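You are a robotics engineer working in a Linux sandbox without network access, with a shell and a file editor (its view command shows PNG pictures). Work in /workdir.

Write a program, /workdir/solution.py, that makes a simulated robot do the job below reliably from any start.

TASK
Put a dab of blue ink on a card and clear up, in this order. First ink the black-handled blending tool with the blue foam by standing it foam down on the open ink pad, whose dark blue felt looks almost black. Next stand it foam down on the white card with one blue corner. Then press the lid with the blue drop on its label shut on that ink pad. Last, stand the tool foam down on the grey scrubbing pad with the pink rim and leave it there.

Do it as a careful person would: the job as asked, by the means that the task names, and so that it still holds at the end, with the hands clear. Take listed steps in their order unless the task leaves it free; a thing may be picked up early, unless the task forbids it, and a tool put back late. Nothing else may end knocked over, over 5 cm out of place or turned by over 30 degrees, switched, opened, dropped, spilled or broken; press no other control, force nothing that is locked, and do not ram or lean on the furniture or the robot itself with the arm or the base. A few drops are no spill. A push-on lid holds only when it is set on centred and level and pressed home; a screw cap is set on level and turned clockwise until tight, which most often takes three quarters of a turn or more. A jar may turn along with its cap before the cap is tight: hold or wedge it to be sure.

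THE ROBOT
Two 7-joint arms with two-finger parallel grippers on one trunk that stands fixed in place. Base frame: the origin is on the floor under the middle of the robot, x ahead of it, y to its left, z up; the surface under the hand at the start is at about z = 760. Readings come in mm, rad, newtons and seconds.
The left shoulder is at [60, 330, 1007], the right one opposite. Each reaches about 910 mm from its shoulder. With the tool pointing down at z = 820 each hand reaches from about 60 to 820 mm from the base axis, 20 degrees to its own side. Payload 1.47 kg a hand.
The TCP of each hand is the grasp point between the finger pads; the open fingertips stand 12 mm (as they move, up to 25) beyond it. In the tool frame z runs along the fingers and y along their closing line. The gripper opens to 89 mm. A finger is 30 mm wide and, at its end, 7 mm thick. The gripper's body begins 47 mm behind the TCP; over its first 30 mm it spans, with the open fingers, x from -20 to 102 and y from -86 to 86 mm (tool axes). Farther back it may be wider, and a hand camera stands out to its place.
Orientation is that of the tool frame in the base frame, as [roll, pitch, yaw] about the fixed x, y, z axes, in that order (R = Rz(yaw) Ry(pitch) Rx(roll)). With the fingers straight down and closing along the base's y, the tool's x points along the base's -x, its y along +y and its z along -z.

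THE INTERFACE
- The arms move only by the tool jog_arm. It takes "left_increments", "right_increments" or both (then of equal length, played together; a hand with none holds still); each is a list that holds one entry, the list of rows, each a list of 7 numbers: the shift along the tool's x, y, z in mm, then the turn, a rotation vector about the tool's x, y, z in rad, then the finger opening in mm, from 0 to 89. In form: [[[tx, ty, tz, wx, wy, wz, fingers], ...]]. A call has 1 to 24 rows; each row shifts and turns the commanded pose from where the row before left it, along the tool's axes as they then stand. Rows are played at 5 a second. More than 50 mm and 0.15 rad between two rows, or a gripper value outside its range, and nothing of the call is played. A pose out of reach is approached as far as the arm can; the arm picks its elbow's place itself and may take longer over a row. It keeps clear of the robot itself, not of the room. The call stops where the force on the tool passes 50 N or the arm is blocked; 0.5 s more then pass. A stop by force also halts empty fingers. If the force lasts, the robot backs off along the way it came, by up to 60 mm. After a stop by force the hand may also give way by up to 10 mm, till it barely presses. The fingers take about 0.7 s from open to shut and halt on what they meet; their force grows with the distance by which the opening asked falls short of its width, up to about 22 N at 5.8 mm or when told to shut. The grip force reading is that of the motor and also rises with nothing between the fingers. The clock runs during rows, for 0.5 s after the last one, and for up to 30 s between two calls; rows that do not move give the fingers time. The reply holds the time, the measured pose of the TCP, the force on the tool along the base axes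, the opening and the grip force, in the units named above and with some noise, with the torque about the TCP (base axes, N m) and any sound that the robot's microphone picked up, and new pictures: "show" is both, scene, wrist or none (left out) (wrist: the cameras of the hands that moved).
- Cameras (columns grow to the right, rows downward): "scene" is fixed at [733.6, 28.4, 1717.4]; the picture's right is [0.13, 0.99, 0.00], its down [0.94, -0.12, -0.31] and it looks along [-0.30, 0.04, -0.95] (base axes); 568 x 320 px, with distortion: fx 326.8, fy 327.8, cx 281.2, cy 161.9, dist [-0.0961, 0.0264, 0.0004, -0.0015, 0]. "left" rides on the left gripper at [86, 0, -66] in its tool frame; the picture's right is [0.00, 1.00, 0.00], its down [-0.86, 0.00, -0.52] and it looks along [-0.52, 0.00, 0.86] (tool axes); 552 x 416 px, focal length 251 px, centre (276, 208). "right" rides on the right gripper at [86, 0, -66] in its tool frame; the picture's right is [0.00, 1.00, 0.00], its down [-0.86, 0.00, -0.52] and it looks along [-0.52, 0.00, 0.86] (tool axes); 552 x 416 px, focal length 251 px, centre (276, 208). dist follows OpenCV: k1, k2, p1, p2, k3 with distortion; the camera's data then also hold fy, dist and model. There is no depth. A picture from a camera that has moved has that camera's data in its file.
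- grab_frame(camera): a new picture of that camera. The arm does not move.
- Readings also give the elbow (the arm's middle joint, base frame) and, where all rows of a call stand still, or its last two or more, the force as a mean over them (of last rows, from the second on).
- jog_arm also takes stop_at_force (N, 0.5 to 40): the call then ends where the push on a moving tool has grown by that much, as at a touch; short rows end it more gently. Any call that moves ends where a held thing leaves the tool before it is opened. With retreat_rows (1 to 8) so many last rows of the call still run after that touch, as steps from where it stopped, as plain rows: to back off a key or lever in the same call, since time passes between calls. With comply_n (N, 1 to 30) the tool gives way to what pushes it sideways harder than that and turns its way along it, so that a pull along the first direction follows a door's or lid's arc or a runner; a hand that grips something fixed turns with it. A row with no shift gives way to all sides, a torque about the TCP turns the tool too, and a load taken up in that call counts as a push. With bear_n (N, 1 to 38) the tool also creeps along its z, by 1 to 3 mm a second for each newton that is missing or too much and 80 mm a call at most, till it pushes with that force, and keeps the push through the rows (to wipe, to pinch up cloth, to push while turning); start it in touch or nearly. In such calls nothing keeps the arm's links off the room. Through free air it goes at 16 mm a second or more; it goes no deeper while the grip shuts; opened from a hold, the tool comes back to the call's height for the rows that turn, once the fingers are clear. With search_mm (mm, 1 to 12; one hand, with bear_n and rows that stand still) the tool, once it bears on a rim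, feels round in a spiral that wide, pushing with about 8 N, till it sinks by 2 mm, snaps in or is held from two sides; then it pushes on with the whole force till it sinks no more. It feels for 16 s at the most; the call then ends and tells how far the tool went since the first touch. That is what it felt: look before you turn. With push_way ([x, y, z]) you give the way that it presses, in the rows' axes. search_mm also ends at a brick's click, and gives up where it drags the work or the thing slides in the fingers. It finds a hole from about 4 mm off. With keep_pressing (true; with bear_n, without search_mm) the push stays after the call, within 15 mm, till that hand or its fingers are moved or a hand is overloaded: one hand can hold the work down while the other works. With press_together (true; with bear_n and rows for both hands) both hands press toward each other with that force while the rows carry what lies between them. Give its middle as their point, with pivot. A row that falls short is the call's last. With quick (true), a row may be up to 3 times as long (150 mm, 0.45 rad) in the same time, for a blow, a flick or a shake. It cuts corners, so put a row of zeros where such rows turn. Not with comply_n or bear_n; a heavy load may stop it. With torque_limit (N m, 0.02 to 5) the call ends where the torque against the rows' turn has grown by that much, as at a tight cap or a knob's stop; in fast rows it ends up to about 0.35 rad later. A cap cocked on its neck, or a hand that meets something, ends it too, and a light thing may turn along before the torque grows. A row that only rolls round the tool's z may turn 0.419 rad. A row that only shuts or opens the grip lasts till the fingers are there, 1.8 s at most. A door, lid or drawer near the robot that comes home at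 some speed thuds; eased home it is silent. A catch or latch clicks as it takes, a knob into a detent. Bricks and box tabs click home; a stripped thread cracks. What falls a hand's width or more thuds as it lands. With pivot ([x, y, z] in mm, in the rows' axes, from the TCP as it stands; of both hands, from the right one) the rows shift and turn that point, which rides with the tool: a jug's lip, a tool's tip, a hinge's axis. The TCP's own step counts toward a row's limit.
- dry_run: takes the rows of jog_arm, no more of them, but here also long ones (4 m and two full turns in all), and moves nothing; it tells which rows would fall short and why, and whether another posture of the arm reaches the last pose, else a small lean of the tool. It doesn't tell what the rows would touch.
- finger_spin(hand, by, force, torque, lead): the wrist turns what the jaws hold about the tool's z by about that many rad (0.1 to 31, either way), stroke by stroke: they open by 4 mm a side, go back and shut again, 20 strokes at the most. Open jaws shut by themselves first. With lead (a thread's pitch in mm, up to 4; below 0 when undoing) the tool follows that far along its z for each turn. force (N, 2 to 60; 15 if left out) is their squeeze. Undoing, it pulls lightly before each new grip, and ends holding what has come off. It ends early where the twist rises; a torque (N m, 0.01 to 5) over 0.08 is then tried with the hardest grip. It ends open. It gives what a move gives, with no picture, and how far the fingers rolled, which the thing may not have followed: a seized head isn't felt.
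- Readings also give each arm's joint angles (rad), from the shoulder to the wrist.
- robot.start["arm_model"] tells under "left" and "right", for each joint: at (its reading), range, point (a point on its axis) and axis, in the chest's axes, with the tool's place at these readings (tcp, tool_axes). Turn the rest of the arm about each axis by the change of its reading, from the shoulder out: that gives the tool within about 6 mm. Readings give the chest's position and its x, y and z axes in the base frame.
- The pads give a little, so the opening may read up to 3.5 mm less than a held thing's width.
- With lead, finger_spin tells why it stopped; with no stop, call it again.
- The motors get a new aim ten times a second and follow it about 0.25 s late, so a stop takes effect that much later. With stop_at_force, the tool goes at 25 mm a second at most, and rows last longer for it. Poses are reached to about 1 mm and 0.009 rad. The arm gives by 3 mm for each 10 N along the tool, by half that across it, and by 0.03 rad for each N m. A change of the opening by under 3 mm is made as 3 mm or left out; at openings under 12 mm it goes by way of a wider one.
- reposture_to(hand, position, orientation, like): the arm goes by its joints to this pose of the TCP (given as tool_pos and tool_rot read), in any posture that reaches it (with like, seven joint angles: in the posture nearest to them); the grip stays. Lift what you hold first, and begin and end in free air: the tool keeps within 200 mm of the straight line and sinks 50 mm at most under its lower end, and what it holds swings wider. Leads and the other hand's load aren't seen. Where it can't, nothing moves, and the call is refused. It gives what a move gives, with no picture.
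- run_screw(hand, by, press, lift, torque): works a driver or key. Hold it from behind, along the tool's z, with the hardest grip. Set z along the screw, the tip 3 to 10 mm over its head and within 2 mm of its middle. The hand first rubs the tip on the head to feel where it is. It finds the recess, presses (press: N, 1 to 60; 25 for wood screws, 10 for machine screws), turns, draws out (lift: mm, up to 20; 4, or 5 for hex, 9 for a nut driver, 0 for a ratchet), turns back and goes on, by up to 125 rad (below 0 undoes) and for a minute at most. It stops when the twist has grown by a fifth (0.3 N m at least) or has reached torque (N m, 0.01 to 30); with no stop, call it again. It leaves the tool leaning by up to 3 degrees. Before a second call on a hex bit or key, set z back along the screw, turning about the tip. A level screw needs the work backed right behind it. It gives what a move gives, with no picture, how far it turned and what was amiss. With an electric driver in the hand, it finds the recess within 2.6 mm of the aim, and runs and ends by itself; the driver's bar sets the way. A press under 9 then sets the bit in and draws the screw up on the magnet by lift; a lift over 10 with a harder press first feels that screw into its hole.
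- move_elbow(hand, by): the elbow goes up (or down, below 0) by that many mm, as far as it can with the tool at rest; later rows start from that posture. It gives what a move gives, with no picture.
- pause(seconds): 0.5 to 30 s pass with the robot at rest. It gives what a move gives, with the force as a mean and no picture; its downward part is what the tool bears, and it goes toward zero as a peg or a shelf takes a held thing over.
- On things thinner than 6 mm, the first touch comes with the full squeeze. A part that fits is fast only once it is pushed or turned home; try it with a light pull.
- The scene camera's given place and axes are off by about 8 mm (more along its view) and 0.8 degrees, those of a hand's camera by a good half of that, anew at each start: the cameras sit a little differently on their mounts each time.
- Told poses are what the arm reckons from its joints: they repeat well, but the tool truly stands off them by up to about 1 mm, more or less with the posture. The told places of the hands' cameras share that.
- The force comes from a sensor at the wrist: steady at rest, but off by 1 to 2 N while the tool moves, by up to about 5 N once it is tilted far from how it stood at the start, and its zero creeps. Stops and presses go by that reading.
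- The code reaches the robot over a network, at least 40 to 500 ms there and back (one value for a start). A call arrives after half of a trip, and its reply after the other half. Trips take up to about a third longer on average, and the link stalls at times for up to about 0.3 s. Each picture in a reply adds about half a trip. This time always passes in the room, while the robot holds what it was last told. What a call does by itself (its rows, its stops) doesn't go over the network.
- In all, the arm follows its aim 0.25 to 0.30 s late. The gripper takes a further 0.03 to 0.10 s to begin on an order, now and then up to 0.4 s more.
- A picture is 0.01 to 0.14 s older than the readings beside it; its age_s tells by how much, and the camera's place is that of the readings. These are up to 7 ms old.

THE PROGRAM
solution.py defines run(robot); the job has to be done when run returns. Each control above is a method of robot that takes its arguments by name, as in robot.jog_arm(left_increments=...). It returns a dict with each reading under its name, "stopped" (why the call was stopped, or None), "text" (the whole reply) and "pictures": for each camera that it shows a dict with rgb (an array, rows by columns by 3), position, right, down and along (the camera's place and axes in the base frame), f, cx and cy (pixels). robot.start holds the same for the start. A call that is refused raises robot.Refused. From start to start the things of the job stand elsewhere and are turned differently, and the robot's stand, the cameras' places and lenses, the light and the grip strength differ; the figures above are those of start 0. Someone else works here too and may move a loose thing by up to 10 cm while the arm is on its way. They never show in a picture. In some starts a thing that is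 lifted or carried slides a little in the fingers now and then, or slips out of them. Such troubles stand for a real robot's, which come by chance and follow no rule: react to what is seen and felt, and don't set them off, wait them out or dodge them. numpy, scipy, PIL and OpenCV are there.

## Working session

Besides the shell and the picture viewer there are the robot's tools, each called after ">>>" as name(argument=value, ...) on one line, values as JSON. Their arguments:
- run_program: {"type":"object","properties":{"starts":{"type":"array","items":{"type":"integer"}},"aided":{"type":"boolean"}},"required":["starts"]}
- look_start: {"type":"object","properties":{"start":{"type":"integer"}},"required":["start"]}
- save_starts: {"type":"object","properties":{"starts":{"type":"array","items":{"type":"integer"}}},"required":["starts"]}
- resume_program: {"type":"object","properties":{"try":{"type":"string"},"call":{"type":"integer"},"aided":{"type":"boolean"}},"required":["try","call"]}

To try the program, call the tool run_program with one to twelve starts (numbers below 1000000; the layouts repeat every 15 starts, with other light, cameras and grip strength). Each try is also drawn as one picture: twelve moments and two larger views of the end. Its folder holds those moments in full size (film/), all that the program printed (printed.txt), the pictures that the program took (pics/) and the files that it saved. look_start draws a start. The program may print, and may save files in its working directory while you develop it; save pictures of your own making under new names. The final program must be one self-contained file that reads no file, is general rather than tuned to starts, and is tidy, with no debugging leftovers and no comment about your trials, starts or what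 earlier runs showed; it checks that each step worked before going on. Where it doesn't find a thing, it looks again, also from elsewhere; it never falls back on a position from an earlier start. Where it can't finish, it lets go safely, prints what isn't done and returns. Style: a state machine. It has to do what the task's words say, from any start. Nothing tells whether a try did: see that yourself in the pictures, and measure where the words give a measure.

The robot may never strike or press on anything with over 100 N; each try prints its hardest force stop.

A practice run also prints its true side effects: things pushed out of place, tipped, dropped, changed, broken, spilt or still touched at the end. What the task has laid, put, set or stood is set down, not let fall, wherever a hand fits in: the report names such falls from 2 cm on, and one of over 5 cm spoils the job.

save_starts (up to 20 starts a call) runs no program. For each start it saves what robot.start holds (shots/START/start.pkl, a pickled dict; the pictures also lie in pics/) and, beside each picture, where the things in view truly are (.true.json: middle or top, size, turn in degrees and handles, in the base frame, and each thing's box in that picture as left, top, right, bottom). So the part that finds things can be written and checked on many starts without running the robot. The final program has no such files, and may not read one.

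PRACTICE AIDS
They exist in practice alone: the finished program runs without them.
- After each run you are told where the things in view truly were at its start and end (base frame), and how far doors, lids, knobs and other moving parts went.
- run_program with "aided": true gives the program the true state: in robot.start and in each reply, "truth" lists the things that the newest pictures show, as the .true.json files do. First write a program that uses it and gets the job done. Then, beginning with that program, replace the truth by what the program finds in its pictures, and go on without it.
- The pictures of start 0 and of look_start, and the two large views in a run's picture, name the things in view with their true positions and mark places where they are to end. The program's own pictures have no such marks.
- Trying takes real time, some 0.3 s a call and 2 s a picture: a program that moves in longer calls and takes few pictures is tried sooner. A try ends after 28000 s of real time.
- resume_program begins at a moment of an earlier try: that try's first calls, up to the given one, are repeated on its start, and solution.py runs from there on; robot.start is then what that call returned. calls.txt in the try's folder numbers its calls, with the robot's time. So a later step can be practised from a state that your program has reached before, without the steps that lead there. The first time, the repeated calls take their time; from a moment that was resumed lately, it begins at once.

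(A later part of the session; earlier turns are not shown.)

```bash
cd /workdir && cat src/c_vision.py
```

```text
# -------------------------------------------------------------------- vision

DESK_HUE = np.array([0.225, -0.21])    # log red/green and blue/green of the wood in white light


def fingertip(opening):
    """How far the fingertips stand beyond the TCP."""
    return float(np.interp(opening, [0, 14, 40, 69, 89], [24.5, 25.2, 24.2, 18.8, 12]))


def gripper_parts(opening):
    """The convex pieces of the gripper that its own camera sees."""
    gap, tip = opening / 2, fingertip(opening)
    sections = [(16, gap, gap + 7, tip), (16, gap, gap + 8, tip - 14), (16, gap, gap + 14, tip - 22),
                (16, gap, gap + 16, tip - 40), (22, gap - 3, gap + 28, tip - 44),
                (22, gap / 2, 0.6 * gap + 42, -52), (22, 0, 0.6 * gap + 42, -70)]
    for side in (-1, 1):
        rings = [[[x, side * y, z] for x in (-half, half) for y in (inner, outer)]
                 for half, inner, outer, z in sections]
        for ring, following in zip(rings, rings[1:]):
            yield np.array(ring + following)
    yield np.array(list(itertools.product((-20, 30), (-50, 50), (-54, -70))))


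def fill(image, pixels, value):
    hull = cv2.convexHull(np.round(8 * np.clip(pixels, -3000, 3000)).astype(np.int32))
    cv2.fillConvexPoly(image, hull, value, shift=3)


def sample(image, pixels):
    return cv2.remap(image, pixels.astype(np.float32), None, cv2.INTER_LINEAR)


def soften(image):
    return cv2.blur(cv2.blur(image, (71, 71)), (71, 71))


def disc(size):
    return cv2.getStructuringElement(cv2.MORPH_ELLIPSE, (int(size) | 1,) * 2)


def told_pose(picture):
    return Pose(picture['position'], np.array([picture[k] for k in ('right', 'down', 'along')]).T)


class View:
    """One picture of a hand camera: where it was taken from, and its colours."""

    def __init__(self, picture, lens, opening, mount, hue):
        self.rgb = np.asarray(picture['rgb'], np.float32)
        self.grey = self.rgb.mean(2)
        self.focal = picture['f']
        self.centre = np.array([picture['cx'], picture['cy']]) - 0.5
        self.told = told_pose(picture)
        self.hand = self.told * lens.inverse()
        self.remount(mount)
        self.free = np.ones(self.grey.shape, np.uint8)
        self.hide(gripper_parts(opening), self.hand)
        self.read_colours(hue)

    def remount(self, mount):
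        self.eye = self.told * Pose(mount[:3], turn(mount[3:]))

    def project(self, points):
        q = (points - self.eye.p) @ self.eye.R
        return self.centre + self.focal * q[..., :2] / np.maximum(q[..., 2:], 1e-3)

    def onto(self, pixels, z):
        """Where these pixels' rays meet the height z."""
        flat = (pixels - self.centre) / self.focal
        rays = np.concatenate([flat, np.ones_like(flat[..., :1])], -1) @ self.eye.R.T
        return self.eye.p + rays * (z - self.eye.p[2]) / np.minimum(rays[..., 2:], -1e-3)

    def hide(self, parts, pose):
        """Leave what these parts cover out of all later measuring."""
        covered = np.zeros_like(self.free)
        for points in parts:
            fill(covered, self.project(pose(points)), 1)
        self.free[cv2.dilate(covered, disc(7)) > 0] = 0

    def read_colours(self, hue):
        """Rate each pixel from -1 to 1 for each colour, with the desk as the standard."""
        r, g, b = cv2.split(np.log(cv2.GaussianBlur(self.rgb, (0, 0), 0.8) + 4))
        hues = np.dstack([r - g, b - g])
        desk = self.free > 0
        self.hue = np.median(hues[desk], 0) if hue is None else hue
        desk &= np.abs(hues - self.hue).max(2) < 0.08
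        weight = desk.astype(np.float32) + 0.02
        light = g - soften(np.where(desk, g, np.median(g[desk] if desk.any() else g)) * weight) / soften(weight)
        unclipped = np.clip((252 - self.rgb.min(2, keepdims=True)) / 15, 0, 1)
        red, blue = cv2.split(np.float32((hues - self.hue + DESK_HUE) * unclipped))
        warm, purple = (red - blue) / 2, red + blue
        self.bluish = blue - np.maximum(red, 0)
        tests = {
            'black': [(-0.05 - light - 2.4 * np.maximum(warm, 0)) / 0.2, (0.3 + warm) / 0.1],
            'pale': [(light + 0.25) / 0.2, (0.11 - warm) / 0.05, (0.25 - purple) / 0.1],
            'tan': [(light + 0.6) / 0.2, (warm - 0.07) / 0.04, (0.1 * np.maximum(light, 0) - 0.095 - purple) / 0.04],
            'blue': [(light + 0.8) / 0.2, (-0.15 - warm) / 0.08, (purple - 0.05) / 0.08],
            'pink': [(light + 1.0) / 0.2, (warm - 0.02) / 0.05, (purple - 0.22) / 0.1]}
        self.colour = {name: np.clip(np.min(terms, 0), -1, 1) for name, terms in tests.items()}


def calibrate(views, spot):
    """Find the camera's mounting error and the desk's height from overlapping pictures.

    They are the values with which all pictures put the grain of the desk
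    around spot in the same place.
    """
    half, patch = 260, 20
    grid = np.dstack(np.meshgrid(spot[0] + np.arange(-half, half), spot[1] + np.arange(-half, half)))
    told = np.r_[np.zeros(6), spot[2]]
    doubt = np.array([20, 20, 20, 0.05, 0.05, 0.05, 0.2])
    guess = told
    for reach in (20, 10, 4):
        plans = []
        for view in views:
            view.remount(guess[:6])
            pixels = view.project(np.dstack([grid, np.full(grid.shape[:2], guess[6])]))
            plan = np.log(sample(view.grey, pixels) + 10)
            seen = sample(cv2.erode(view.free, disc(2 * reach + 5)), pixels)
            seen = cv2.erode(seen, np.ones((2 * patch + 7,) * 2, np.uint8), borderValue=0)
            plans.append((view, cv2.GaussianBlur(plan, (0, 0), 1.6) - cv2.GaussianBlur(plan, (0, 0), 6), seen))
        pairs = []
        for (one, plan, seen), (other, other_plan, other_seen) in itertools.combinations(plans, 2):
            matches = []
            wide = patch + reach
            for row, col in itertools.product(range(wide, 2 * half - wide - 1, patch), repeat=2):
                if seen[row, col] and other_seen[row, col]:
                    match = match_patch(plan[row - patch:row + patch + 1, col - patch:col + patch + 1],
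                                        other_plan[row - wide:row + wide + 1, col - wide:col + wide + 1])
                    if match:
                        here = np.r_[grid[row, col], guess[6]]
                        matches.append((one.project(here), other.project(here + np.r_[match[0], 0]), match[1]))
            if matches:
                pairs.append((one, other, *map(np.array, zip(*matches))))

        def misfit(x):
            for view in views:
                view.remount(x[:6])
            gaps = [np.einsum('nk,nkl->nl', (one.onto(a, x[6]) - other.onto(b, x[6]))[:, :2], weight).ravel()
                    for one, other, a, b, weight in pairs]
            return np.concatenate(gaps + [(x - told) / doubt])

        for loss in ('soft_l1', 'cauchy'):
            guess = least_squares(misfit, guess, loss=loss, x_scale=[1, 1, 1, 0.005, 0.005, 0.005, 1]).x
    return guess[:6], guess[6]


def match_patch(patch, area):
    """Where the patch lies in the area, from its middle, with a 2 x 2 weight; or None."""
    scores = cv2.matchTemplate(area, patch, cv2.TM_CCOEFF_NORMED)
    _, best, _, (col, row) = cv2.minMaxLoc(scores)
    if best < 0.6 or min(col, row) == 0 or max(col, row) == len(scores) - 1:
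        return None
    n = scores[row - 1:row + 2, col - 1:col + 2]
    mixed = (n[0, 2] + n[2, 0] - n[2, 2] - n[0, 0]) / 4
    sharpness = np.array([[2 * best - n[1, 0] - n[1, 2], mixed], [mixed, 2 * best - n[0, 1] - n[2, 1]]])
    if np.linalg.eigvalsh(sharpness)[0] < 1e-3:
        return None
    fine = np.linalg.solve(sharpness, [(n[1, 2] - n[1, 0]) / 2, (n[2, 1] - n[0, 1]) / 2])
    if np.abs(fine).max() > 1.5:
        return None
    return fine + [col, row] - len(scores) // 2, 2.5 * np.linalg.cholesky(sharpness / max(1 - best, 0.08))


class Matcher:
    """Tells how well a thing, drawn at some pose, agrees with the colours in some views."""

    def __init__(self, thing, views, near):
        self.thing, self.views = thing, views
        self.colours = list(dict.fromkeys(colour for colour, _ in thing.parts))
        self.points = np.vstack([points for _, points in thing.parts])
        self.ends = np.cumsum([0] + [len(points) for _, points in thing.parts])
        self.ratings = [np.dstack([0 * view.grey] + [self.rating(view, colour, near) for colour in self.colours])
                        for view in views]

    def rating(self, view, colour, near):
        if colour.startswith('not'):
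            return -view.colour[colour[4:]] * view.free
        rating = view.colour[colour] * view.free
        if self.thing is TOOL:      # against a wide patch of its own colour a part tells nothing
            radius = (23 if colour == 'tan' else 15) * view.focal / norm(near - view.eye.p)
            core = cv2.distanceTransform(np.uint8(rating > 0), cv2.DIST_L2, 5) > radius
            wide = cv2.distanceTransform(np.uint8(~core), cv2.DIST_L2, 5) < 1.2 * radius
            rating[wide & (rating > 0)] = 0.1
        return rating

    def drawings(self, pose):
        """For each view: the thing's colour numbers, their ratings, and which pixels are in sight."""
        for view, ratings in zip(self.views, self.ratings):
            pixels = view.project(pose(self.points))
            size = np.array(view.grey.shape[::-1])
            low = np.clip(pixels.min(0), 0, size - 1).astype(int)
            high = np.clip(pixels.max(0) + 2, low + 1, size).astype(int)
            window = np.s_[low[1]:high[1], low[0]:high[0]]
            drawing = np.zeros((high - low)[::-1], np.uint8)
            from_above = pose.inverse()(view.eye.p)[2] > self.thing.middle[2] / 2
            for k in range(len(self.thing.parts))[::1 if from_above else -1]:
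                number = self.colours.index(self.thing.parts[k][0]) + 1
                fill(drawing, pixels[self.ends[k]:self.ends[k + 1]] - low, number)
            yield drawing, np.take_along_axis(ratings[window], drawing[..., None], 2)[..., 0], view.free[window]

    def score(self, pose):
        """The pixels that agree, less those that do not."""
        return sum(rated.sum() for _, rated, _ in self.drawings(pose))

    def agreement(self, pose):
        """The mean rating of each colour's visible pixels, in the view where it is worst."""
        bins = len(self.colours) + 1
        return np.min([np.bincount(drawing.ravel(), rated.ravel(), bins)
                       / (np.bincount(drawing.ravel(), free.ravel(), bins) + 10)
                       for drawing, rated, free in self.drawings(pose)], 0)[1:]

    def accepts(self, pose, share):
        """Is this share of the thing in sight, and does it look as it should?"""
        span = np.linspace(-0.45, 0.45, 7)
        points = pose(np.array(list(itertools.product(span, span, (0.1, 0.5, 0.9)))) * self.thing.size)
        sight = min(sample(view.free, view.project(points)[None]).mean() for view in self.views)
        return sight > share and all(self.agreement(pose) > self.thing.least)

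    def refine(self, pose, ways):
        """Climb to the best pose; the rows of ways are first steps, as for Pose.nudged."""
        ways = np.array(ways, float)
        x = np.zeros(len(ways))
        for step in (1.0, 0.4):
            simplex = x + step * np.vstack([0 * x, np.eye(len(x))])
            x = minimize(lambda x: 5 * x @ x - self.score(pose.nudged(x @ ways, self.thing.middle)), x,
                         method='Nelder-Mead', options=dict(initial_simplex=simplex, xatol=0.04, fatol=np.inf, maxfev=250)).x
        return pose.nudged(x @ ways, self.thing.middle)


STEPS = np.diag([5, 5, 5, 0.12, 0.12, 0.12])
SLIDE = STEPS[[0, 1, 5]]
FREE_DOUBT = np.array([20, 20, 20, 0.5, 0.5, 0.5])
FLAT_DOUBT = np.array([20, 20, 20, 1e-4, 1e-4, 0.5])


def tool_ways(pose):
    """The five ways in which the tool can be seen to move."""
    return np.vstack([STEPS[:3], np.c_[np.zeros((2, 3)), 0.12 * pose.R[:, :2].T]])


def patches(view, thing, floor, count):
    """The middles of the patches in a view that could be the thing's key colour."""
    z = floor + thing.key_height
    grid = np.dstack(np.meshgrid(np.arange(330, 950, 2.0), np.arange(-650, 650, 2.0), z))
    rating = view.colour[thing.key]
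    plan = sample(np.maximum(rating, 0) * view.free, view.project(grid))
    width = int(thing.key_size / 2) | 1
    strength = cv2.blur(plan, (width, width)) - 0.8 * cv2.blur(plan, (2 * width + 1,) * 2)
    found = []
    while len(found) < count:
        _, best, _, (col, row) = cv2.minMaxLoc(strength)
        if best < 0.15:
            break
        found.append(grid[row, col])
        cv2.circle(strength, (col, row), width, 0, -1)
    return found


def guesses(thing, patch, floor):
    """The poses in which the thing would show its key colour at this patch."""
    foot = np.r_[patch[:2], floor]
    if thing is not TOOL:
        key = np.array([23, -3, 0]) if thing is LID else np.zeros(3)
        return [level(foot, yaw) * Pose(-key) for yaw in rad(np.arange(0, 360 if thing is LID else 180, 10))]
    lying = Pose([0, 0, LYING_HEIGHT], turn([0, LYING_TILT, 0])) * Pose(-DRUM)
    return [level(foot)] + [level(foot, yaw) * lying for yaw in rad(np.arange(0, 360, 12))]


def is_right_one(view, thing, pose):
    """Does it show the blue that tells it from others of its kind?"""
    if thing is TOOL:
        rim = np.vstack([outline(2 * r, 2 * r, r, z) for z in (-2, 0, 2) for r in (12, 14, 16)])
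        return np.sort(sample(view.colour['blue'], view.project(pose(rim))[None])[0])[-6] > -0.3
    if thing is CARD:
        corners = np.stack([outline(140 - 2 * d, 108 - 2 * d, 0, 1)[::5] for d in (5, 8, 11)])
        blue = np.sort(sample(view.bluish, view.project(pose(corners))).mean(0))
        return blue[3] - blue[2] > 0.06 and blue[2] - blue[0] < 0.08
    return True


def search(view, thing, desk, last=None):
    """The pose of the thing in a view, or None; last is where it was seen before."""
    floor = np.clip(last.p[2], desk, desk + PAD.height) if last and last.tilt < UPRIGHT else desk
    found = []
    for patch in patches(view, thing, floor, 8 if thing is TOOL else 4):
        matcher = Matcher(thing, [view], patch)
        pose = matcher.refine(max(guesses(thing, patch, floor), key=matcher.score), SLIDE)
        familiar = last is not None and norm(pose.p - last.p) < 200
        if matcher.accepts(pose, 0.7 if familiar else 0.9) and (familiar or is_right_one(view, thing, pose)):
            found.append((familiar + np.mean(matcher.agreement(pose)), pose))
    return max(found, key=lambda entry: entry[0])[1] if found else None


def trace(view, thing, pose, doubt):
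    """Fit the lid's label or the pad's flange to its edges in a view, to a fraction of a pixel.

    doubt bounds the change of the pose, as for Pose.nudged. Gives None where the edges are not there.
    """
    half, margin, rising = (LABEL / 2, 4, -1) if thing is LID else (FLANGE / 2, 9, 1)
    points, outward = [], []
    for axis, side in itertools.product((0, 1), (-1, 1)):
        normal, along = side * np.eye(3)[axis], np.eye(3)[1 - axis]
        faces_eye = pose.inverse()(view.eye.p) @ normal > half[axis]
        z = LID.height if thing is LID else 0 if faces_eye else FLANGE_HEIGHT
        for t in np.arange(margin - half[1 - axis], half[1 - axis] - margin, 1.5):
            points.append([half[axis] * normal + (t + d) * along + z * UP for d in (-0.5, 0, 0.5)])
            outward.append(normal)
    points, outward = np.array(points), np.array(outward)
    x = np.zeros(6)
    for reach in (7, 4, 2.5):
        pixels = view.project(pose.nudged(x, thing.middle)(points))
        beyond = view.project(pose.nudged(x, thing.middle)(points[:, 1] + outward)) - pixels[:, 1]
        normals = (pixels[:, 2] - pixels[:, 0])[:, ::-1] * [1, -1]
        normals *= (np.sign((normals * beyond).sum(1)) / norm(normals, axis=1))[:, None]
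        offsets = np.arange(-reach - 1, reach + 1.1, 0.25)
        lines = [pixels[:, k, None] + offsets[:, None] * normals[:, None] for k in range(3)]
        profile = np.mean([sample(view.grey, line) for line in lines], 0)
        slope = rising * gaussian_filter1d(profile, 3, axis=1, order=1)
        peak = slope[:, 4:-4].argmax(1) + 4
        before, at, after = (slope[np.arange(len(peak)), peak + d] for d in (-1, 0, 1))
        edge = offsets[peak] + 0.125 * (after - before) / np.maximum(2 * at - before - after, 1e-6)
        seen = sample(view.free, lines[1]).min(1) > 0
        good = seen & (at > 0.015 * profile.mean(1)) & (at >= np.maximum(before, after))
        target = pixels[:, 1] + edge[:, None] * normals

        def gaps(x):
            return ((view.project(pose.nudged(x, thing.middle)(points[:, 1])) - target) * normals).sum(1)[good]

        x = least_squares(lambda x: np.r_[gaps(x), x / doubt], x, loss='soft_l1' if reach > 5 else 'cauchy',
                          f_scale=0.4, x_scale=STEPS.diagonal()).x
    close = np.abs(gaps(x)) < 0.8
    if close.sum() < 0.7 * seen.sum() or np.abs(outward[good][close]).sum(0)[:2].min() < 15:
        return None
    return pose.nudged(x, thing.middle)


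def find_in_hand(view, thing, expected):
    """The pose of a held thing, which may have slid or swung between the fingers; or None."""
    matcher = Matcher(thing, [view], expected.p)
    hand, between = view.hand, expected.inverse()(view.hand([0, 0, 15]))
    slips = [np.r_[hand.R @ [x, 0, z], hand.R[:, 1] * swing]
             for x, z, swing in itertools.product((0, -7, 7), (0, -7, 7, 14), (0, -0.25, 0.25, -0.5, 0.5))]
    pose = max((expected.nudged(slip, between) for slip in slips),
               key=lambda pose: matcher.score(pose) - 20 * norm(pose.p - expected.p))
    if thing is LID:
        ways = np.array([np.r_[5 * hand.R[:, 0], 0, 0, 0], np.r_[5 * hand.R[:, 2], 0, 0, 0],
                         np.r_[0, 0, 0, 0.12 * hand.R[:, 1]]])
        return trace(view, LID, expected, FREE_DOUBT) or trace(view, LID, matcher.refine(pose, ways), FREE_DOUBT)
    pose = matcher.refine(pose, tool_ways(pose))
    return pose if matcher.accepts(pose, 0.3) else None
```

```bash
cd /workdir && cat src/d_arm.py
```

```text
# ---------------------------------------------------------------------- arms

REACH = 642                  # from the shoulder to the middle of the wrist, nearly stretched
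WRIST_LENGTH = 247           # from the TCP back to the wrist's last bend
WRIST_OFFSET = 76            # of that bend from the hand's axis
ROLL_LIMIT = rad(158)
OPEN = 89


def attitude(yaw, lean):
    """The hand's axes with the camera on the side of yaw and the fingers leaning that way."""
    return turn(yaw * UP) @ turn([0, -lean, 0]) @ np.diag([1.0, -1.0, -1.0])


def swing_and_twist(R):
    swing = swing_to(-R[:, 2])
    return swing, bearing(turn(-swing) @ R[:, 0])


def angle_between(one, other):
    return np.arccos(np.clip((np.trace(one.R.T @ other.R) - 1) / 2, -1, 1))


def hand_at(point, R, own_point):
    """The pose with axes R that has its own_point at point."""
    return Pose(point - R @ own_point, R)


def finger_corner(opening):
    """The lowest point of the fingers of a leaning hand."""
    return np.array([-15.5, 0.0, fingertip(opening)])


@functools.lru_cache
def hand_points(opening):
    """Points that fill the fingers, and points that fill the rest of the hand."""
    def block(*limits):
        half = np.array(list(itertools.product(
            *(np.linspace(low, high, int((high - low) / 12) + 2) for low, high in limits))))
        return np.vstack([half, half * [1, -1, 1]])
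    gap = opening / 2
    return block((-15.5, 15.5), (gap, gap + 8), (-20, fingertip(opening))), np.vstack([
        block((-20, 20), (gap, gap + 30), (-47, -20)), block((-20, 20), (0, gap + 42), (-80, -47)),
        block((20, 102), (0, 45), (-90, -47)), block((-48, 48), (0, 55), (-170, -80))])


class Arm:
    """One arm with its gripper and camera, and what it holds."""

    def __init__(self, robot, name):
        self.robot, self.name, self.reply = robot, name, robot.start
        self.side = 1 if name == 'left' else -1
        self.shoulder = np.array(robot.start['chest position']) + [60, 330 * self.side, 0]
        self.lens = self.pose.inverse() * told_pose(robot.start['pictures'][name])
        self.mount, self.hue, self.calibrated = np.zeros(6), None, False
        self.grip = OPEN
        self.load = self.held = None      # the thing in the fingers, and its pose in the hand's frame
        self.parked = False

    def reading(self, name):
        return self.reply[f'{self.name}_{name}']

    @property
    def pose(self):
        return Pose(self.reading('tool_pos'), Rotation.from_euler('xyz', self.reading('tool_rot')).as_matrix())

    def direction(self, point):
        return bearing(point - self.shoulder)

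    def roll(self, pose):
        """About how far the last joint is turned in this pose."""
        return wrap(swing_and_twist(pose.R)[1] - self.direction(pose([0, 0, -WRIST_LENGTH])))

    def strain(self, pose):
        """0 for an easy pose, more toward the arm's limits, infinite beyond them."""
        wrist = pose.inverse()(self.shoulder) + [0, 0, WRIST_LENGTH]
        stretch = np.hypot(wrist[2], norm(wrist[:2]) - WRIST_OFFSET)
        roll = abs(self.roll(pose))
        if stretch > REACH or roll > ROLL_LIMIT:
            return np.inf
        return max(0, stretch - REACH + 50) / 25 + (roll / ROLL_LIMIT) ** 2

    def aimed_at(self, spot, distance, yaw, lean):
        """The pose in which the camera looks at the spot."""
        return hand_at(spot, attitude(yaw, lean), self.lens([0, 0, distance]))

    def way(self, start, goal, pivot):
        """Poses from start to goal, with the hand's point pivot going straight."""
        (swing, twist), (last_swing, last_twist) = swing_and_twist(start.R), swing_and_twist(goal.R)
        roll = self.roll(start)
        if norm(start.p - self.pose.p) < 5:      # near half a turn, only the joint tells which way round
            joint = self.side * self.reading('joint angles')[6]
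            roll = joint + wrap(roll - joint)
        turned = wrap(last_twist - self.roll(goal) - twist + roll) + self.roll(goal) - roll
        count = 1 + int(max(norm(goal.p - start.p) / 40, (abs(turned) + norm(last_swing - swing)) / 0.13))
        return [hand_at(start(pivot) + t * (goal(pivot) - start(pivot)),
                        turn(swing + t * (last_swing - swing)) @ attitude(twist + t * turned, 0), pivot)
                for t in np.linspace(0, 1, count + 1)]

    def points(self):
        """Points that fill the hand and its load."""
        load = [self.held(points) for points in self.load.body] if self.load else []
        return np.vstack([*hand_points(round(self.reading('opening'))), *load])

    def play(self, poses, step=48, **options):
        """Go through the poses by rows of at most step mm. Tells why that was stopped, if so."""
        rows = []
        for before, pose in zip([self.pose] + poses, poses):
            change = before.inverse() * pose
            spin = Rotation.from_matrix(change.R).as_rotvec()
            count = 1 + int(max(norm(change.p) / step, norm(spin) / 0.145))
            rows += [np.r_[turn(-spin * k / count) @ change.p / count, spin / count, self.grip].tolist()
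                     for k in range(count)]
        self.parked = False
        for first in range(0, len(rows), 24):
            self.reply = self.robot.jog_arm(**{f'{self.name}_increments': [rows[first:first + 24]]}, **options)
            if self.reply['stopped']:
                break
        return self.reply['stopped']

    def move(self, *poses, within=6.0):
        """Move through free air and come to rest at the last pose."""
        goal = poses[-1]
        for _ in range(4):
            stopped = self.play([*poses, goal, goal])
            if self.load and (stopped or self.reading('opening') < 5):
                self.play([self.pose] * 4)
                self.check_load()
            if stopped:
                raise Trouble(f'the {self.name} arm was stopped: {stopped}')
            if np.abs(self.pose.p - goal.p).max() < within:
                return
            poses = [goal]
        if norm(self.pose.p - goal.p) > 6:
            raise Trouble(f'the {self.name} arm fell short of its aim')

    def rise(self, by):
        self.move(self.pose.shifted(by * UP))

    def lower(self, z, force, creep):
        """Lower the TCP to z, the last creep mm slowly. Tells whether it met that force first."""
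        start = self.pose
        heights = np.r_[np.arange(start.p[2], z + creep, -4.5), np.arange(min(z + creep, start.p[2]), z, -1.2), z, z]
        touched = self.play([start.shifted((h - start.p[2]) * UP) for h in heights[1:]], stop_at_force=force)
        self.check_load()
        return bool(touched)

    def set_grip(self, opening):
        self.grip = opening
        self.play([self.pose] * 2)

    def take(self, thing, pose, least, most):
        """Shut the fingers on a thing that lies at pose and is least to most mm wide."""
        self.set_grip(0)
        if not least < self.reading('opening') < most:
            raise Trouble(f'the fingers missed the {thing.name}')
        self.load, self.held = thing, self.pose.inverse() * pose

    def check_load(self):
        if self.load and self.reading('opening') < (55 if self.load is LID else 5):
            raise Trouble(f'the {self.load.name} slipped out of the fingers')

    def let_go(self):
        self.load = None
        self.set_grip(min(OPEN, max(self.grip, self.reading('opening') + 24)))

    def look(self):
        picture = self.robot.grab_frame(camera=self.name)['pictures'][self.name]
        view = View(picture, self.lens, self.reading('opening'), self.mount, self.hue)
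        self.hue = view.hue
        return view
```

```bash
cd /workdir && cat src/e_job.py
```

```text
# ------------------------------------------------------------------- the job

TOLD_DESK = 760.0
CARRY_HEIGHT = 28            # over the desk: a load is carried just over the flat things
TRAVEL_HEIGHT = 112          # an empty hand passes over a tool that stands on a pad
TOUCH = 3.5                  # N
TRIES = 8                    # for each step
STEPS_OF_JOB = {PAD: 'stand the tool on the ink pad', CARD: 'stand the tool on the card',
                LID: 'press the lid shut on the ink pad', SCRUBBER: 'leave the tool on the scrubbing pad'}

# Views that tell a camera's mounting apart from the desk's height: shift of
# the spot looked at (ahead, inward), distance, and yaw and lean in degrees.
SURVEY = [(0, 80, 380, 0, 31), (-60, -90, 380, 0, 31), (-60, 60, 230, -85, 5),
          (-60, 0, 220, 0, 0), (30, -60, 230, 85, 5), (40, 0, 220, 0, 50)]
LOOKOUTS = [(600, -150), (650, 150), (480, -330), (480, 330), (450, 0), (760, 0), (720, -300), (760, 300)]


class Job:
    """The state machine. Each state is a method that returns the next state."""

    def __init__(self, robot):
        self.robot = robot
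        self.arms = [Arm(robot, 'right'), Arm(robot, 'left')]
        self.arm = self.arms[0]           # the one at work; the other one is parked
        self.desk = TOLD_DESK
        self.poses = {}                   # where each thing was seen last
        self.todo = list(STEPS_OF_JOB)
        self.tries = 0
        self.taken_at = None              # the hand's pose where it took its load
        self.errand = None                # where the tool in the hand is to go
        self.lid_pressed = False

    def run(self):
        state = self.next_step
        while state:
            try:
                state = state()
            except (Trouble, self.robot.Refused) as trouble:
                print(f'{state.__name__}: {trouble}')
                state = {self.recover: self.next_step, self.finish: None}.get(state, self.recover)
        for step in self.todo:
            print('Not done:', STEPS_OF_JOB[step])
        if not self.todo:
            print('All done.')

    # ---- states

    def next_step(self):
        self.tries += 1
        if not self.todo or self.tries > TRIES:
            return self.finish
        if not all(arm.calibrated for arm in self.arms):
            return self.survey
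        return self.inspect_lid if self.todo[0] is LID else self.inspect_tool

    def survey(self):
        """Calibrate one hand camera, and find in its pictures what they show."""
        self.use(next(arm for arm in reversed(self.arms) if not arm.calibrated))
        arm = self.arm
        middle = np.array([620, 130 * arm.side, self.desk])
        views = []
        for ahead, inward, distance, yaw, lean in SURVEY:
            spot = middle + [ahead, -inward * arm.side, 0]
            self.travel(arm.aimed_at(spot, distance, arm.direction(middle) + arm.side * rad(yaw), rad(lean)))
            views.append(arm.look())
        arm.mount, self.desk = calibrate(views, middle)
        arm.calibrated = True
        for thing in (TOOL, PAD, CARD, LID, SCRUBBER):
            sights = [(search(view, thing, self.desk, self.poses.get(thing)), view) for view in views]
            sights = [(norm(pose.p - view.eye.p), pose) for pose, view in sights if pose]
            if sights:
                self.poses[thing] = min(sights, key=lambda sight: sight[0])[1]
        self.tries = 0
        return self.next_step

    def inspect_tool(self):
        """See how the tool stands or lies, and with that whether the step is done."""
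        view = self.find_tool()
        target = self.todo[0]
        if target in self.poses and self.stands_on(target):
            self.follow(view, target)
            if self.stands_on(target):
                self.step_done()
                if not self.todo or self.todo[0] is LID:
                    return self.next_step
        if self.todo[0] not in self.poses:
            self.find(self.todo[0])
        return self.take_tool

    def take_tool(self):
        arm, grasp, opening, self.errand = self.plan_tool()
        self.use(arm)
        planned = self.poses[TOOL]
        self.travel(grasp.shifted(50 * UP), opening)
        matcher = Matcher(TOOL, [arm.look()], planned.p)
        seen = matcher.refine(planned, SLIDE[:2] if planned.tilt < UPRIGHT else SLIDE)
        if not matcher.accepts(seen, 0.4) or norm(seen.p - planned.p) > 12:
            raise Trouble('the tool is not where it was')
        self.poses[TOOL] = seen
        self.grasp(TOOL, seen * planned.inverse() * grasp, 7, 36)
        return self.place_tool

    def place_tool(self):
        """Carry the tool to its place, look at both once more, and set it down."""
        arm = self.arm
        target, spot, upright = self.errand
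        for attempt in range(6):
            if target:
                spot = self.spot_on(target)
            goal = self.plan_rest(arm, arm.pose, arm.held, spot, upright)
            if goal is None:
                raise Trouble('the place for the tool is out of reach')
            hover = goal.shifted(max(14, self.desk + CARRY_HEIGHT - spot[2]) * UP)
            error = (arm.pose * arm.held).p - (hover * arm.held).p
            if attempt and norm(error[:2]) < 6 and angle_between(arm.pose, hover) < 0.1:
                break
            self.travel(hover)
            view = self.look()
            if target and not self.follow(view, target):
                self.find(target)
        else:
            raise Trouble('the tool did not come to rest over its place')
        arm.move(hover, within=1.2)
        if not arm.lower(goal.p[2] - 9, TOUCH, 15):
            raise Trouble('the tool met nothing to rest on')
        if arm.pose.p[2] > goal.p[2] + 9:
            raise Trouble('the tool met something on its way down')
        self.release()
        return self.next_step

    def inspect_lid(self):
        """See where the lid is, and with that what is left to do about it."""
        lid = self.find_lid()
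        if lid.tilt > rad(1.7) or not 3 < lid.p[2] - self.desk < SEAT_HEIGHT + 2.2:
            self.lid_pressed = False
            if PAD not in self.poses:
                self.find(PAD)
            return self.take_lid
        self.poses[PAD] = level(np.r_[lid.p[:2], self.desk], lid.yaw)
        if not self.lid_pressed:
            return self.press_lid
        self.step_done()
        return self.next_step

    def take_lid(self):
        arm, grasp = self.plan_lid()
        self.use(arm)
        planned = self.poses[LID]
        self.travel(grasp.shifted(45 * UP), LID_OPENING)
        self.grasp(LID, self.lid_still_there(arm.look()) * planned.inverse() * grasp, 58, 73)
        return self.seat_lid

    def seat_lid(self):
        """Measure lid and pad in one picture, then lower the lid over the pad's felt."""
        arm = self.arm
        for _ in range(5):
            plan = self.plan_seat(arm, arm.held)
            if plan is None:
                raise Trouble('the ink pad is out of reach')
            self.travel(plan[1])
            view, before = self.look(), self.poses[PAD]
            pad = self.follow(view, PAD) and trace(view, PAD, self.poses[PAD], FLAT_DOUBT)
            if not pad:
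                self.find(PAD)
            elif norm(pad.p - before.p) < 12:
                break
        else:
            raise Trouble('the ink pad could not be measured')
        self.poses[PAD] = pad = level(np.r_[pad.p[:2], self.desk], pad.yaw)
        goal = min(self.seats(arm.held), key=lambda seat: angle_between(seat, arm.pose))
        arm.move(goal.shifted((CARRY_HEIGHT - SEAT_HEIGHT) * UP), within=2)
        arm.move(goal.shifted(12 * UP), within=0.6)
        arm.lower(goal.p[2] - 3, TOUCH, 9)
        self.release()
        return self.next_step

    def press_lid(self):
        """Press on the middle of the lid with the shut fingers till it snaps."""
        planned = self.poses[LID]
        arm, press = self.plan_press()
        self.use(arm)
        self.travel(press.shifted(35 * UP), OPEN)
        press = press.shifted((self.lid_still_there(arm.look()).p - planned.p) * [1, 1, 0])
        arm.grip = 0
        arm.move(press.shifted(10 * UP), within=1.5)
        for force in (22, 38):
            met = arm.lower(press.p[2] - 18, force, 22)
            snapped = 'snap' in arm.reply['text']
            arm.move(press.shifted(6 * UP))
            if snapped:
                break
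        self.lid_pressed = snapped or met
        return self.inspect_lid

    def recover(self):
        """Put back what the hand still holds, and draw the hand up."""
        arm = self.arm
        if arm.load:
            try:
                arm.check_load()
                self.travel(self.taken_at.shifted(CARRY_HEIGHT * UP))
                arm.lower(self.taken_at.p[2] - 8, TOUCH, 14)
            except Trouble:
                self.lower_anywhere()
        self.release()
        return self.next_step

    def finish(self):
        self.park()
        return None

    def step_done(self):
        print('Done:', STEPS_OF_JOB[self.todo.pop(0)])
        self.tries = 0

    # ---- moving

    def use(self, arm):
        """Make this the arm at work, with the other one out of its way."""
        other = self.arms[arm is self.arms[0]]
        if not other.parked:
            self.arm = other
            self.park()
        self.arm = arm

    def park(self):
        place = np.array([400, 600 * self.arm.side, self.desk + 240])
        self.travel(Pose(place, attitude(self.arm.direction(place), 0)))
        self.arm.parked = True

    def travel(self, goal, opening=OPEN):
        """Go up as far as needed, over to the goal and down to it."""
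        arm = self.arm
        points = arm.points()
        way = arm.way(arm.pose, goal, arm.held(arm.load.middle) if arm.load else np.zeros(3))
        for height in (CARRY_HEIGHT, TRAVEL_HEIGHT) if arm.load else (TRAVEL_HEIGHT,):
            raised = [pose.shifted(max(0, self.desk + height - pose(points)[:, 2].min()) * UP) for pose in way]
            if arm.load is not LID or not any(self.touches(pose(points), TOOL) for pose in raised):
                break
        if raised[0].p[2] > way[0].p[2] + 5:
            arm.move(raised[0])
        if not arm.load:
            arm.grip = opening
        arm.move(*raised[1:], raised[-1], goal)

    def grasp(self, thing, grasp, least, most):
        """Come straight down to the grasp and shut the fingers."""
        arm = self.arm
        arm.move(Pose(np.r_[grasp.p[:2], arm.pose.p[2] - 10], grasp.R), within=0.9)
        if arm.lower(grasp.p[2], TOUCH + 1, 5):
            if arm.pose.p[2] > grasp.p[2] + 7:
                raise Trouble(f'the fingers met something over the {thing.name}')
            arm.rise(2.5)
        self.taken_at = arm.pose
        arm.take(thing, self.poses[thing], least, most)
        del self.poses[thing]

    def release(self):
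        """Open the fingers and draw the hand straight up."""
        arm = self.arm
        if arm.load:
            pose = arm.pose * arm.held
            fell = arm.reading('opening') < 5
            self.poses[arm.load] = level(np.r_[pose.p[:2], self.desk], pose.yaw) if fell else pose
        arm.let_go()
        arm.rise(max(0, self.desk + TRAVEL_HEIGHT - arm.pose(arm.points())[:, 2].min()))

    def lower_anywhere(self):
        """The last resort for a load: down where the hand is, till it rests."""
        arm = self.arm
        if arm.reading('opening') > 5:
            drop = arm.pose(arm.points())[:, 2].min() - self.desk
            arm.play([arm.pose.shifted(-(drop + 4) * UP)], step=3, stop_at_force=TOUCH)

    # ---- looking

    def look(self):
        """A view of the working hand; a load is measured anew in it, and then left out."""
        arm = self.arm
        view = arm.look()
        if arm.load:
            pose = find_in_hand(view, arm.load, view.hand * arm.held)
            if pose:
                arm.held = view.hand.inverse() * pose
            view.hide(arm.load.body, view.hand * arm.held)
        if TOOL in self.poses and self.todo[0] is LID:
            view.hide(TOOL.body, self.poses[TOOL])
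        return view

    def look_at(self, spot, distance):
        """A view of the spot from above, by the working hand if that reaches."""
        spot = np.r_[spot[:2], self.desk]
        options = []
        for arm, lean in itertools.product([self.arm] if self.arm.load else self.arms, (22, 31, 40, 50, 60)):
            pose = arm.aimed_at(spot, distance, arm.direction(spot), rad(lean))
            options.append((arm.strain(pose) + lean / 20 + 2 * (arm is not self.arm), arm, pose))
        cost, arm, pose = min(options, key=lambda option: option[0])
        if np.isfinite(cost):
            self.use(arm)
            self.travel(pose)
        return self.look()

    def find(self, thing, distance=250):
        """Look for a thing where it was, then from higher up, then all over the desk."""
        last = self.poses.get(thing)
        lookouts = [(spot, 400) for spot in LOOKOUTS]
        if last:
            lookouts.sort(key=lambda lookout: norm(lookout[0] - last.p[:2]))
            lookouts = [(last.p, distance), (last.p - [30, 0, 0], 380)] + lookouts
        for spot, height in lookouts:
            view = self.look_at(spot, height)
            pose = search(view, thing, self.desk, last)
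            if pose and height > distance:
                view = self.look_at(pose.p, distance)
                pose = search(view, thing, self.desk, pose)
            if pose:
                self.poses[thing] = pose
                return view
        raise Trouble(f'the {thing.name} is nowhere to be seen')

    def follow(self, view, thing):
        """Bring a flat thing's pose up to date from a view. Tells whether the view shows it."""
        last = self.poses[thing]
        matcher = Matcher(thing, [view], last.p)
        pose = matcher.refine(last, SLIDE)
        if norm(pose.p - last.p) > 8 or not matcher.accepts(pose, 0.3):
            pose = search(view, thing, self.desk, last)
        if pose:
            self.poses[thing] = pose
        return pose is not None

    def find_tool(self):
        """Measure the tool in two views from above. Gives the last view, with the tool left out."""
        self.use(self.arm_for(TOOL))
        for _ in range(3):
            first = self.find(TOOL, 240)
            rough, arm = self.poses[TOOL], self.arm
            across = heading(arm.direction(rough.p) + np.pi / 2)
            second = self.look_at(rough.p + 120 * across * np.sign(across @ (arm.shoulder * [0, 1, 0])), 240)
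            matcher = Matcher(TOOL, [first, second], rough.p)
            ray = (first.eye.p - rough.p) / (first.eye.p - rough.p)[2]
            pose = max((rough.shifted(z * ray) for z in range(-16, 21, 4)), key=matcher.score)
            pose = matcher.refine(pose, tool_ways(pose))
            if matcher.accepts(pose, 0.5):
                self.poses[TOOL] = pose
                first.hide(TOOL.body, pose)
                return first
        raise Trouble('the tool could not be measured')

    def find_lid(self):
        self.use(self.arm_for(LID))
        for distance in (210, 240, 280):
            view = self.find(LID, distance)
            pose = trace(view, LID, self.poses[LID], FREE_DOUBT)
            if pose:
                self.poses[LID] = pose
                return pose
        raise Trouble('the lid could not be measured')

    def lid_still_there(self, view):
        last = self.poses[LID]
        pose = trace(view, LID, last, FREE_DOUBT)
        if not pose or norm(pose.p - last.p) > 6:
            raise Trouble('the lid is not where it was')
        self.poses[LID] = Pose(pose.p, last.R if pose.tilt < rad(1.5) else pose.R)
        return self.poses[LID]

    def stands_on(self, target):
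        tool = self.poses[TOOL]
        foot = self.poses[target].inverse()(tool.p)
        room = (FELT if target is PAD else target.size[:2]) / 2 - 12
        return tool.tilt < UPRIGHT and all(np.abs(foot[:2]) < room) and abs(foot[2] - target.height) < 7

    # ---- planning

    def arm_for(self, thing):
        """The arm that is nearer to a thing; for the tool, also to where it has to go."""
        places = [self.poses[t].p for t in (thing, self.todo[0] if thing is TOOL else PAD) if t in self.poses]
        if not places:
            return self.arm
        return min(self.arms, key=lambda arm: max(norm(p - arm.shoulder) for p in places) - 90 * (arm is self.arm))

    def touches(self, points, thing):
        if thing not in self.poses:
            return False
        gap = np.abs(self.poses[thing].inverse()(points) - thing.middle) - thing.size / 2
        return bool((gap.max(1) < (8 if thing is TOOL else 2)).any())

    def cost(self, arm, pose, opening, beside):
        """How awkward a pose is for the arm, and how near it brings the hand to the things beside."""
        strain = arm.strain(pose)
        if not np.isfinite(strain):
            return strain
        fingers, body = (pose(points) for points in hand_points(opening))
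        if body[:, 2].min() < self.desk + 21 or any(self.touches(body, thing) for thing in beside):
            return np.inf
        return strain + sum(20 if thing is TOOL else 4 for thing in beside if self.touches(fingers, thing))

    def spot_on(self, target):
        """Where the tool is to stand: in the middle, but on the card away from the lid's work."""
        pose = self.poses[target]
        if target is not CARD:
            return pose([0, 0, target.height])
        others = [self.poses[thing].p for thing in (PAD, LID) if thing in self.poses]
        spots = [pose([x, y, CARD.height]) for x in range(-36, 37, 6) for y in range(-24, 25, 6)]
        return min(spots, key=lambda s: norm(s - pose.p) + sum(3 * max(0, 150 - norm(s - p)) for p in others))

    def free_spot(self):
        """A bare place on the desk that both arms reach well."""
        middle = np.array([550, 0, self.desk])
        view = self.look_at(middle, 400)
        grid = np.dstack(np.meshgrid(np.arange(400, 720, 4.0), np.arange(-220, 220, 4.0), self.desk))
        taken = np.max([view.colour[name] for name in ('black', 'pale', 'pink')], 0) > 0
        bare = cv2.medianBlur(sample(np.uint8(~taken) * view.free, view.project(grid)), 3)
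        room = 4 * cv2.distanceTransform(bare, cv2.DIST_L2, 5)
        cost = norm(grid - middle, axis=2) + 0.5 * norm(grid - self.poses[TOOL].p, axis=2) - 8 * np.minimum(room, 75)
        return grid.reshape(-1, 3)[cost.argmin()]

    def tool_grasps(self):
        """The ways to take the tool as it stands or lies: (cost, pose of the hand, opening)."""
        tool = self.poses[TOOL]
        if tool.tilt < UPRIGHT:
            for yaw, lean in itertools.product(range(-120, 121, 15), (0, 12, 24, 36)):
                yield lean / 20, hand_at(tool(BULB), attitude(rad(yaw), rad(lean)), [0, 0, 3]), 64
            return
        foam_side = bearing(-tool.R[:, 2])
        for lean in (52, 46, 58):      # by the bulb, so aslant that the tool can be stood up
            corner = np.r_[tool(BULB)[:2], max(tool(BULB)[2] - 8, self.desk + 1.5)] + 1.5 * heading(foam_side)
            yield abs(lean - 52) / 6, hand_at(corner, attitude(foam_side, rad(lean)), finger_corner(18)), 40
        for yaw, lean in itertools.product((foam_side, foam_side + np.pi), (0, 12, 24, 36)):      # by the drum
            yield 2 + lean / 20, hand_at(tool(DRUM), attitude(yaw, rad(lean)), [-lean / 8, 0, 16]), 52

    def plan_rest(self, arm, hand, held, spot, upright):
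        """The best pose for the hand to set the tool down in: upright, or lying with the foam ahead."""
        tool = hand * held
        if upright:
            rests = [Pose(spot, turn(rad(spin) * UP) @ turn(-swing_to(tool.R[:, 2])) @ tool.R)
                     for spin in range(0, 360, 8)]
        else:
            turns = [turn((rad(yaw) - bearing(-tool.R[:, 2])) * UP) @ tool.R for yaw in range(-45, 46, 15)]
            rests = [hand_at(spot + 17 * UP, R, DRUM) for R in turns]
        poses = [rest * held.inverse() for rest in rests]
        costs = [self.cost(arm, pose, 30, (PAD, LID, SCRUBBER)) + 0.7 * angle_between(pose, hand) for pose in poses]
        return poses[np.argmin(costs)] if np.isfinite(min(costs)) else None

    def plan_tool(self):
        """Choose arm, grasp, opening and errand: straight to the target, or else by way of a free spot."""
        target = self.todo[0]
        options = [(cost + self.cost(arm, pose, opening, (PAD, LID, SCRUBBER)) + (arm is not self.arm),
                    arm, pose, opening) for cost, pose, opening in self.tool_grasps() for arm in self.arms]
        options = sorted((option for option in options if np.isfinite(option[0])), key=lambda option: option[0])
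        spot = None
        for target, upright in ((target, True), (None, True), (None, False)):
            if target is None and spot is None:
                spot = self.free_spot()
            for _, arm, pose, opening in options:
                place = self.spot_on(target) if target else spot
                if self.plan_rest(arm, pose, pose.inverse() * self.poses[TOOL], place, upright):
                    return arm, pose, opening, (target, spot, upright)
        raise Trouble('there is no way to take the tool')

    def seats(self, held):
        """The hand's poses with the lid on the pad, either way round."""
        return [self.poses[PAD] * level(SEAT_HEIGHT * UP, yaw) * held.inverse() for yaw in (0, np.pi)]

    def plan_seat(self, arm, held):
        """The cost of the better way to seat the lid, and the pose from which to measure for it."""
        options = []
        for seat, back in itertools.product(self.seats(held), (70, 50)):
            ahead = heading(swing_and_twist(seat.R)[1])
            lookout = seat.shifted((CARRY_HEIGHT - SEAT_HEIGHT) * UP - back * ahead)
            cost = self.cost(arm, seat, OPEN, (TOOL,)) + self.cost(arm, lookout, 70, (TOOL,)) - back / 40
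            if np.isfinite(cost) and not self.touches((lookout * held)(LID.body[0]), TOOL):
                options.append((cost, lookout))
        return min(options, key=lambda option: option[0], default=None)

    def plan_lid(self):
        lid = self.poses[LID]
        options = []
        for arm, yaw, lean, shift in itertools.product(self.arms, (0, np.pi), (15, 24, 33, 42, 50), (0, 15, 30)):
            grasp = lid * level([0, 0, 0], yaw) * hand_at([-shift, 0, 1.5], attitude(0, rad(lean)), finger_corner(69))
            cost = self.cost(arm, grasp, LID_OPENING, (TOOL, PAD, SCRUBBER)) + abs(lean - 20) / 12 + shift / 12
            seat = self.plan_seat(arm, grasp.inverse() * lid) if np.isfinite(cost) else None
            if seat:
                options.append((cost + seat[0], arm, grasp))
        if not options:
            raise Trouble('there is no way to take the lid to the ink pad')
        return min(options, key=lambda option: option[0])[1:]

    def plan_press(self):
        top = self.poses[LID](LID.height * UP)
        options = []
        for arm, yaw, lean in itertools.product(self.arms, range(-120, 121, 20), (0, 15, 30)):
            pose = hand_at(top, attitude(rad(yaw), rad(lean)), finger_corner(0) * [bool(lean), 1, 1])
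            options.append((self.cost(arm, pose, OPEN, (TOOL,)) + lean / 10 + 2 * (arm is not self.arm), arm, pose))
        cost, arm, pose = min(options, key=lambda option: option[0])
        if not np.isfinite(cost):
            raise Trouble('there is no way to press the lid')
        return arm, pose


def run(robot):
    Job(robot).run()
```

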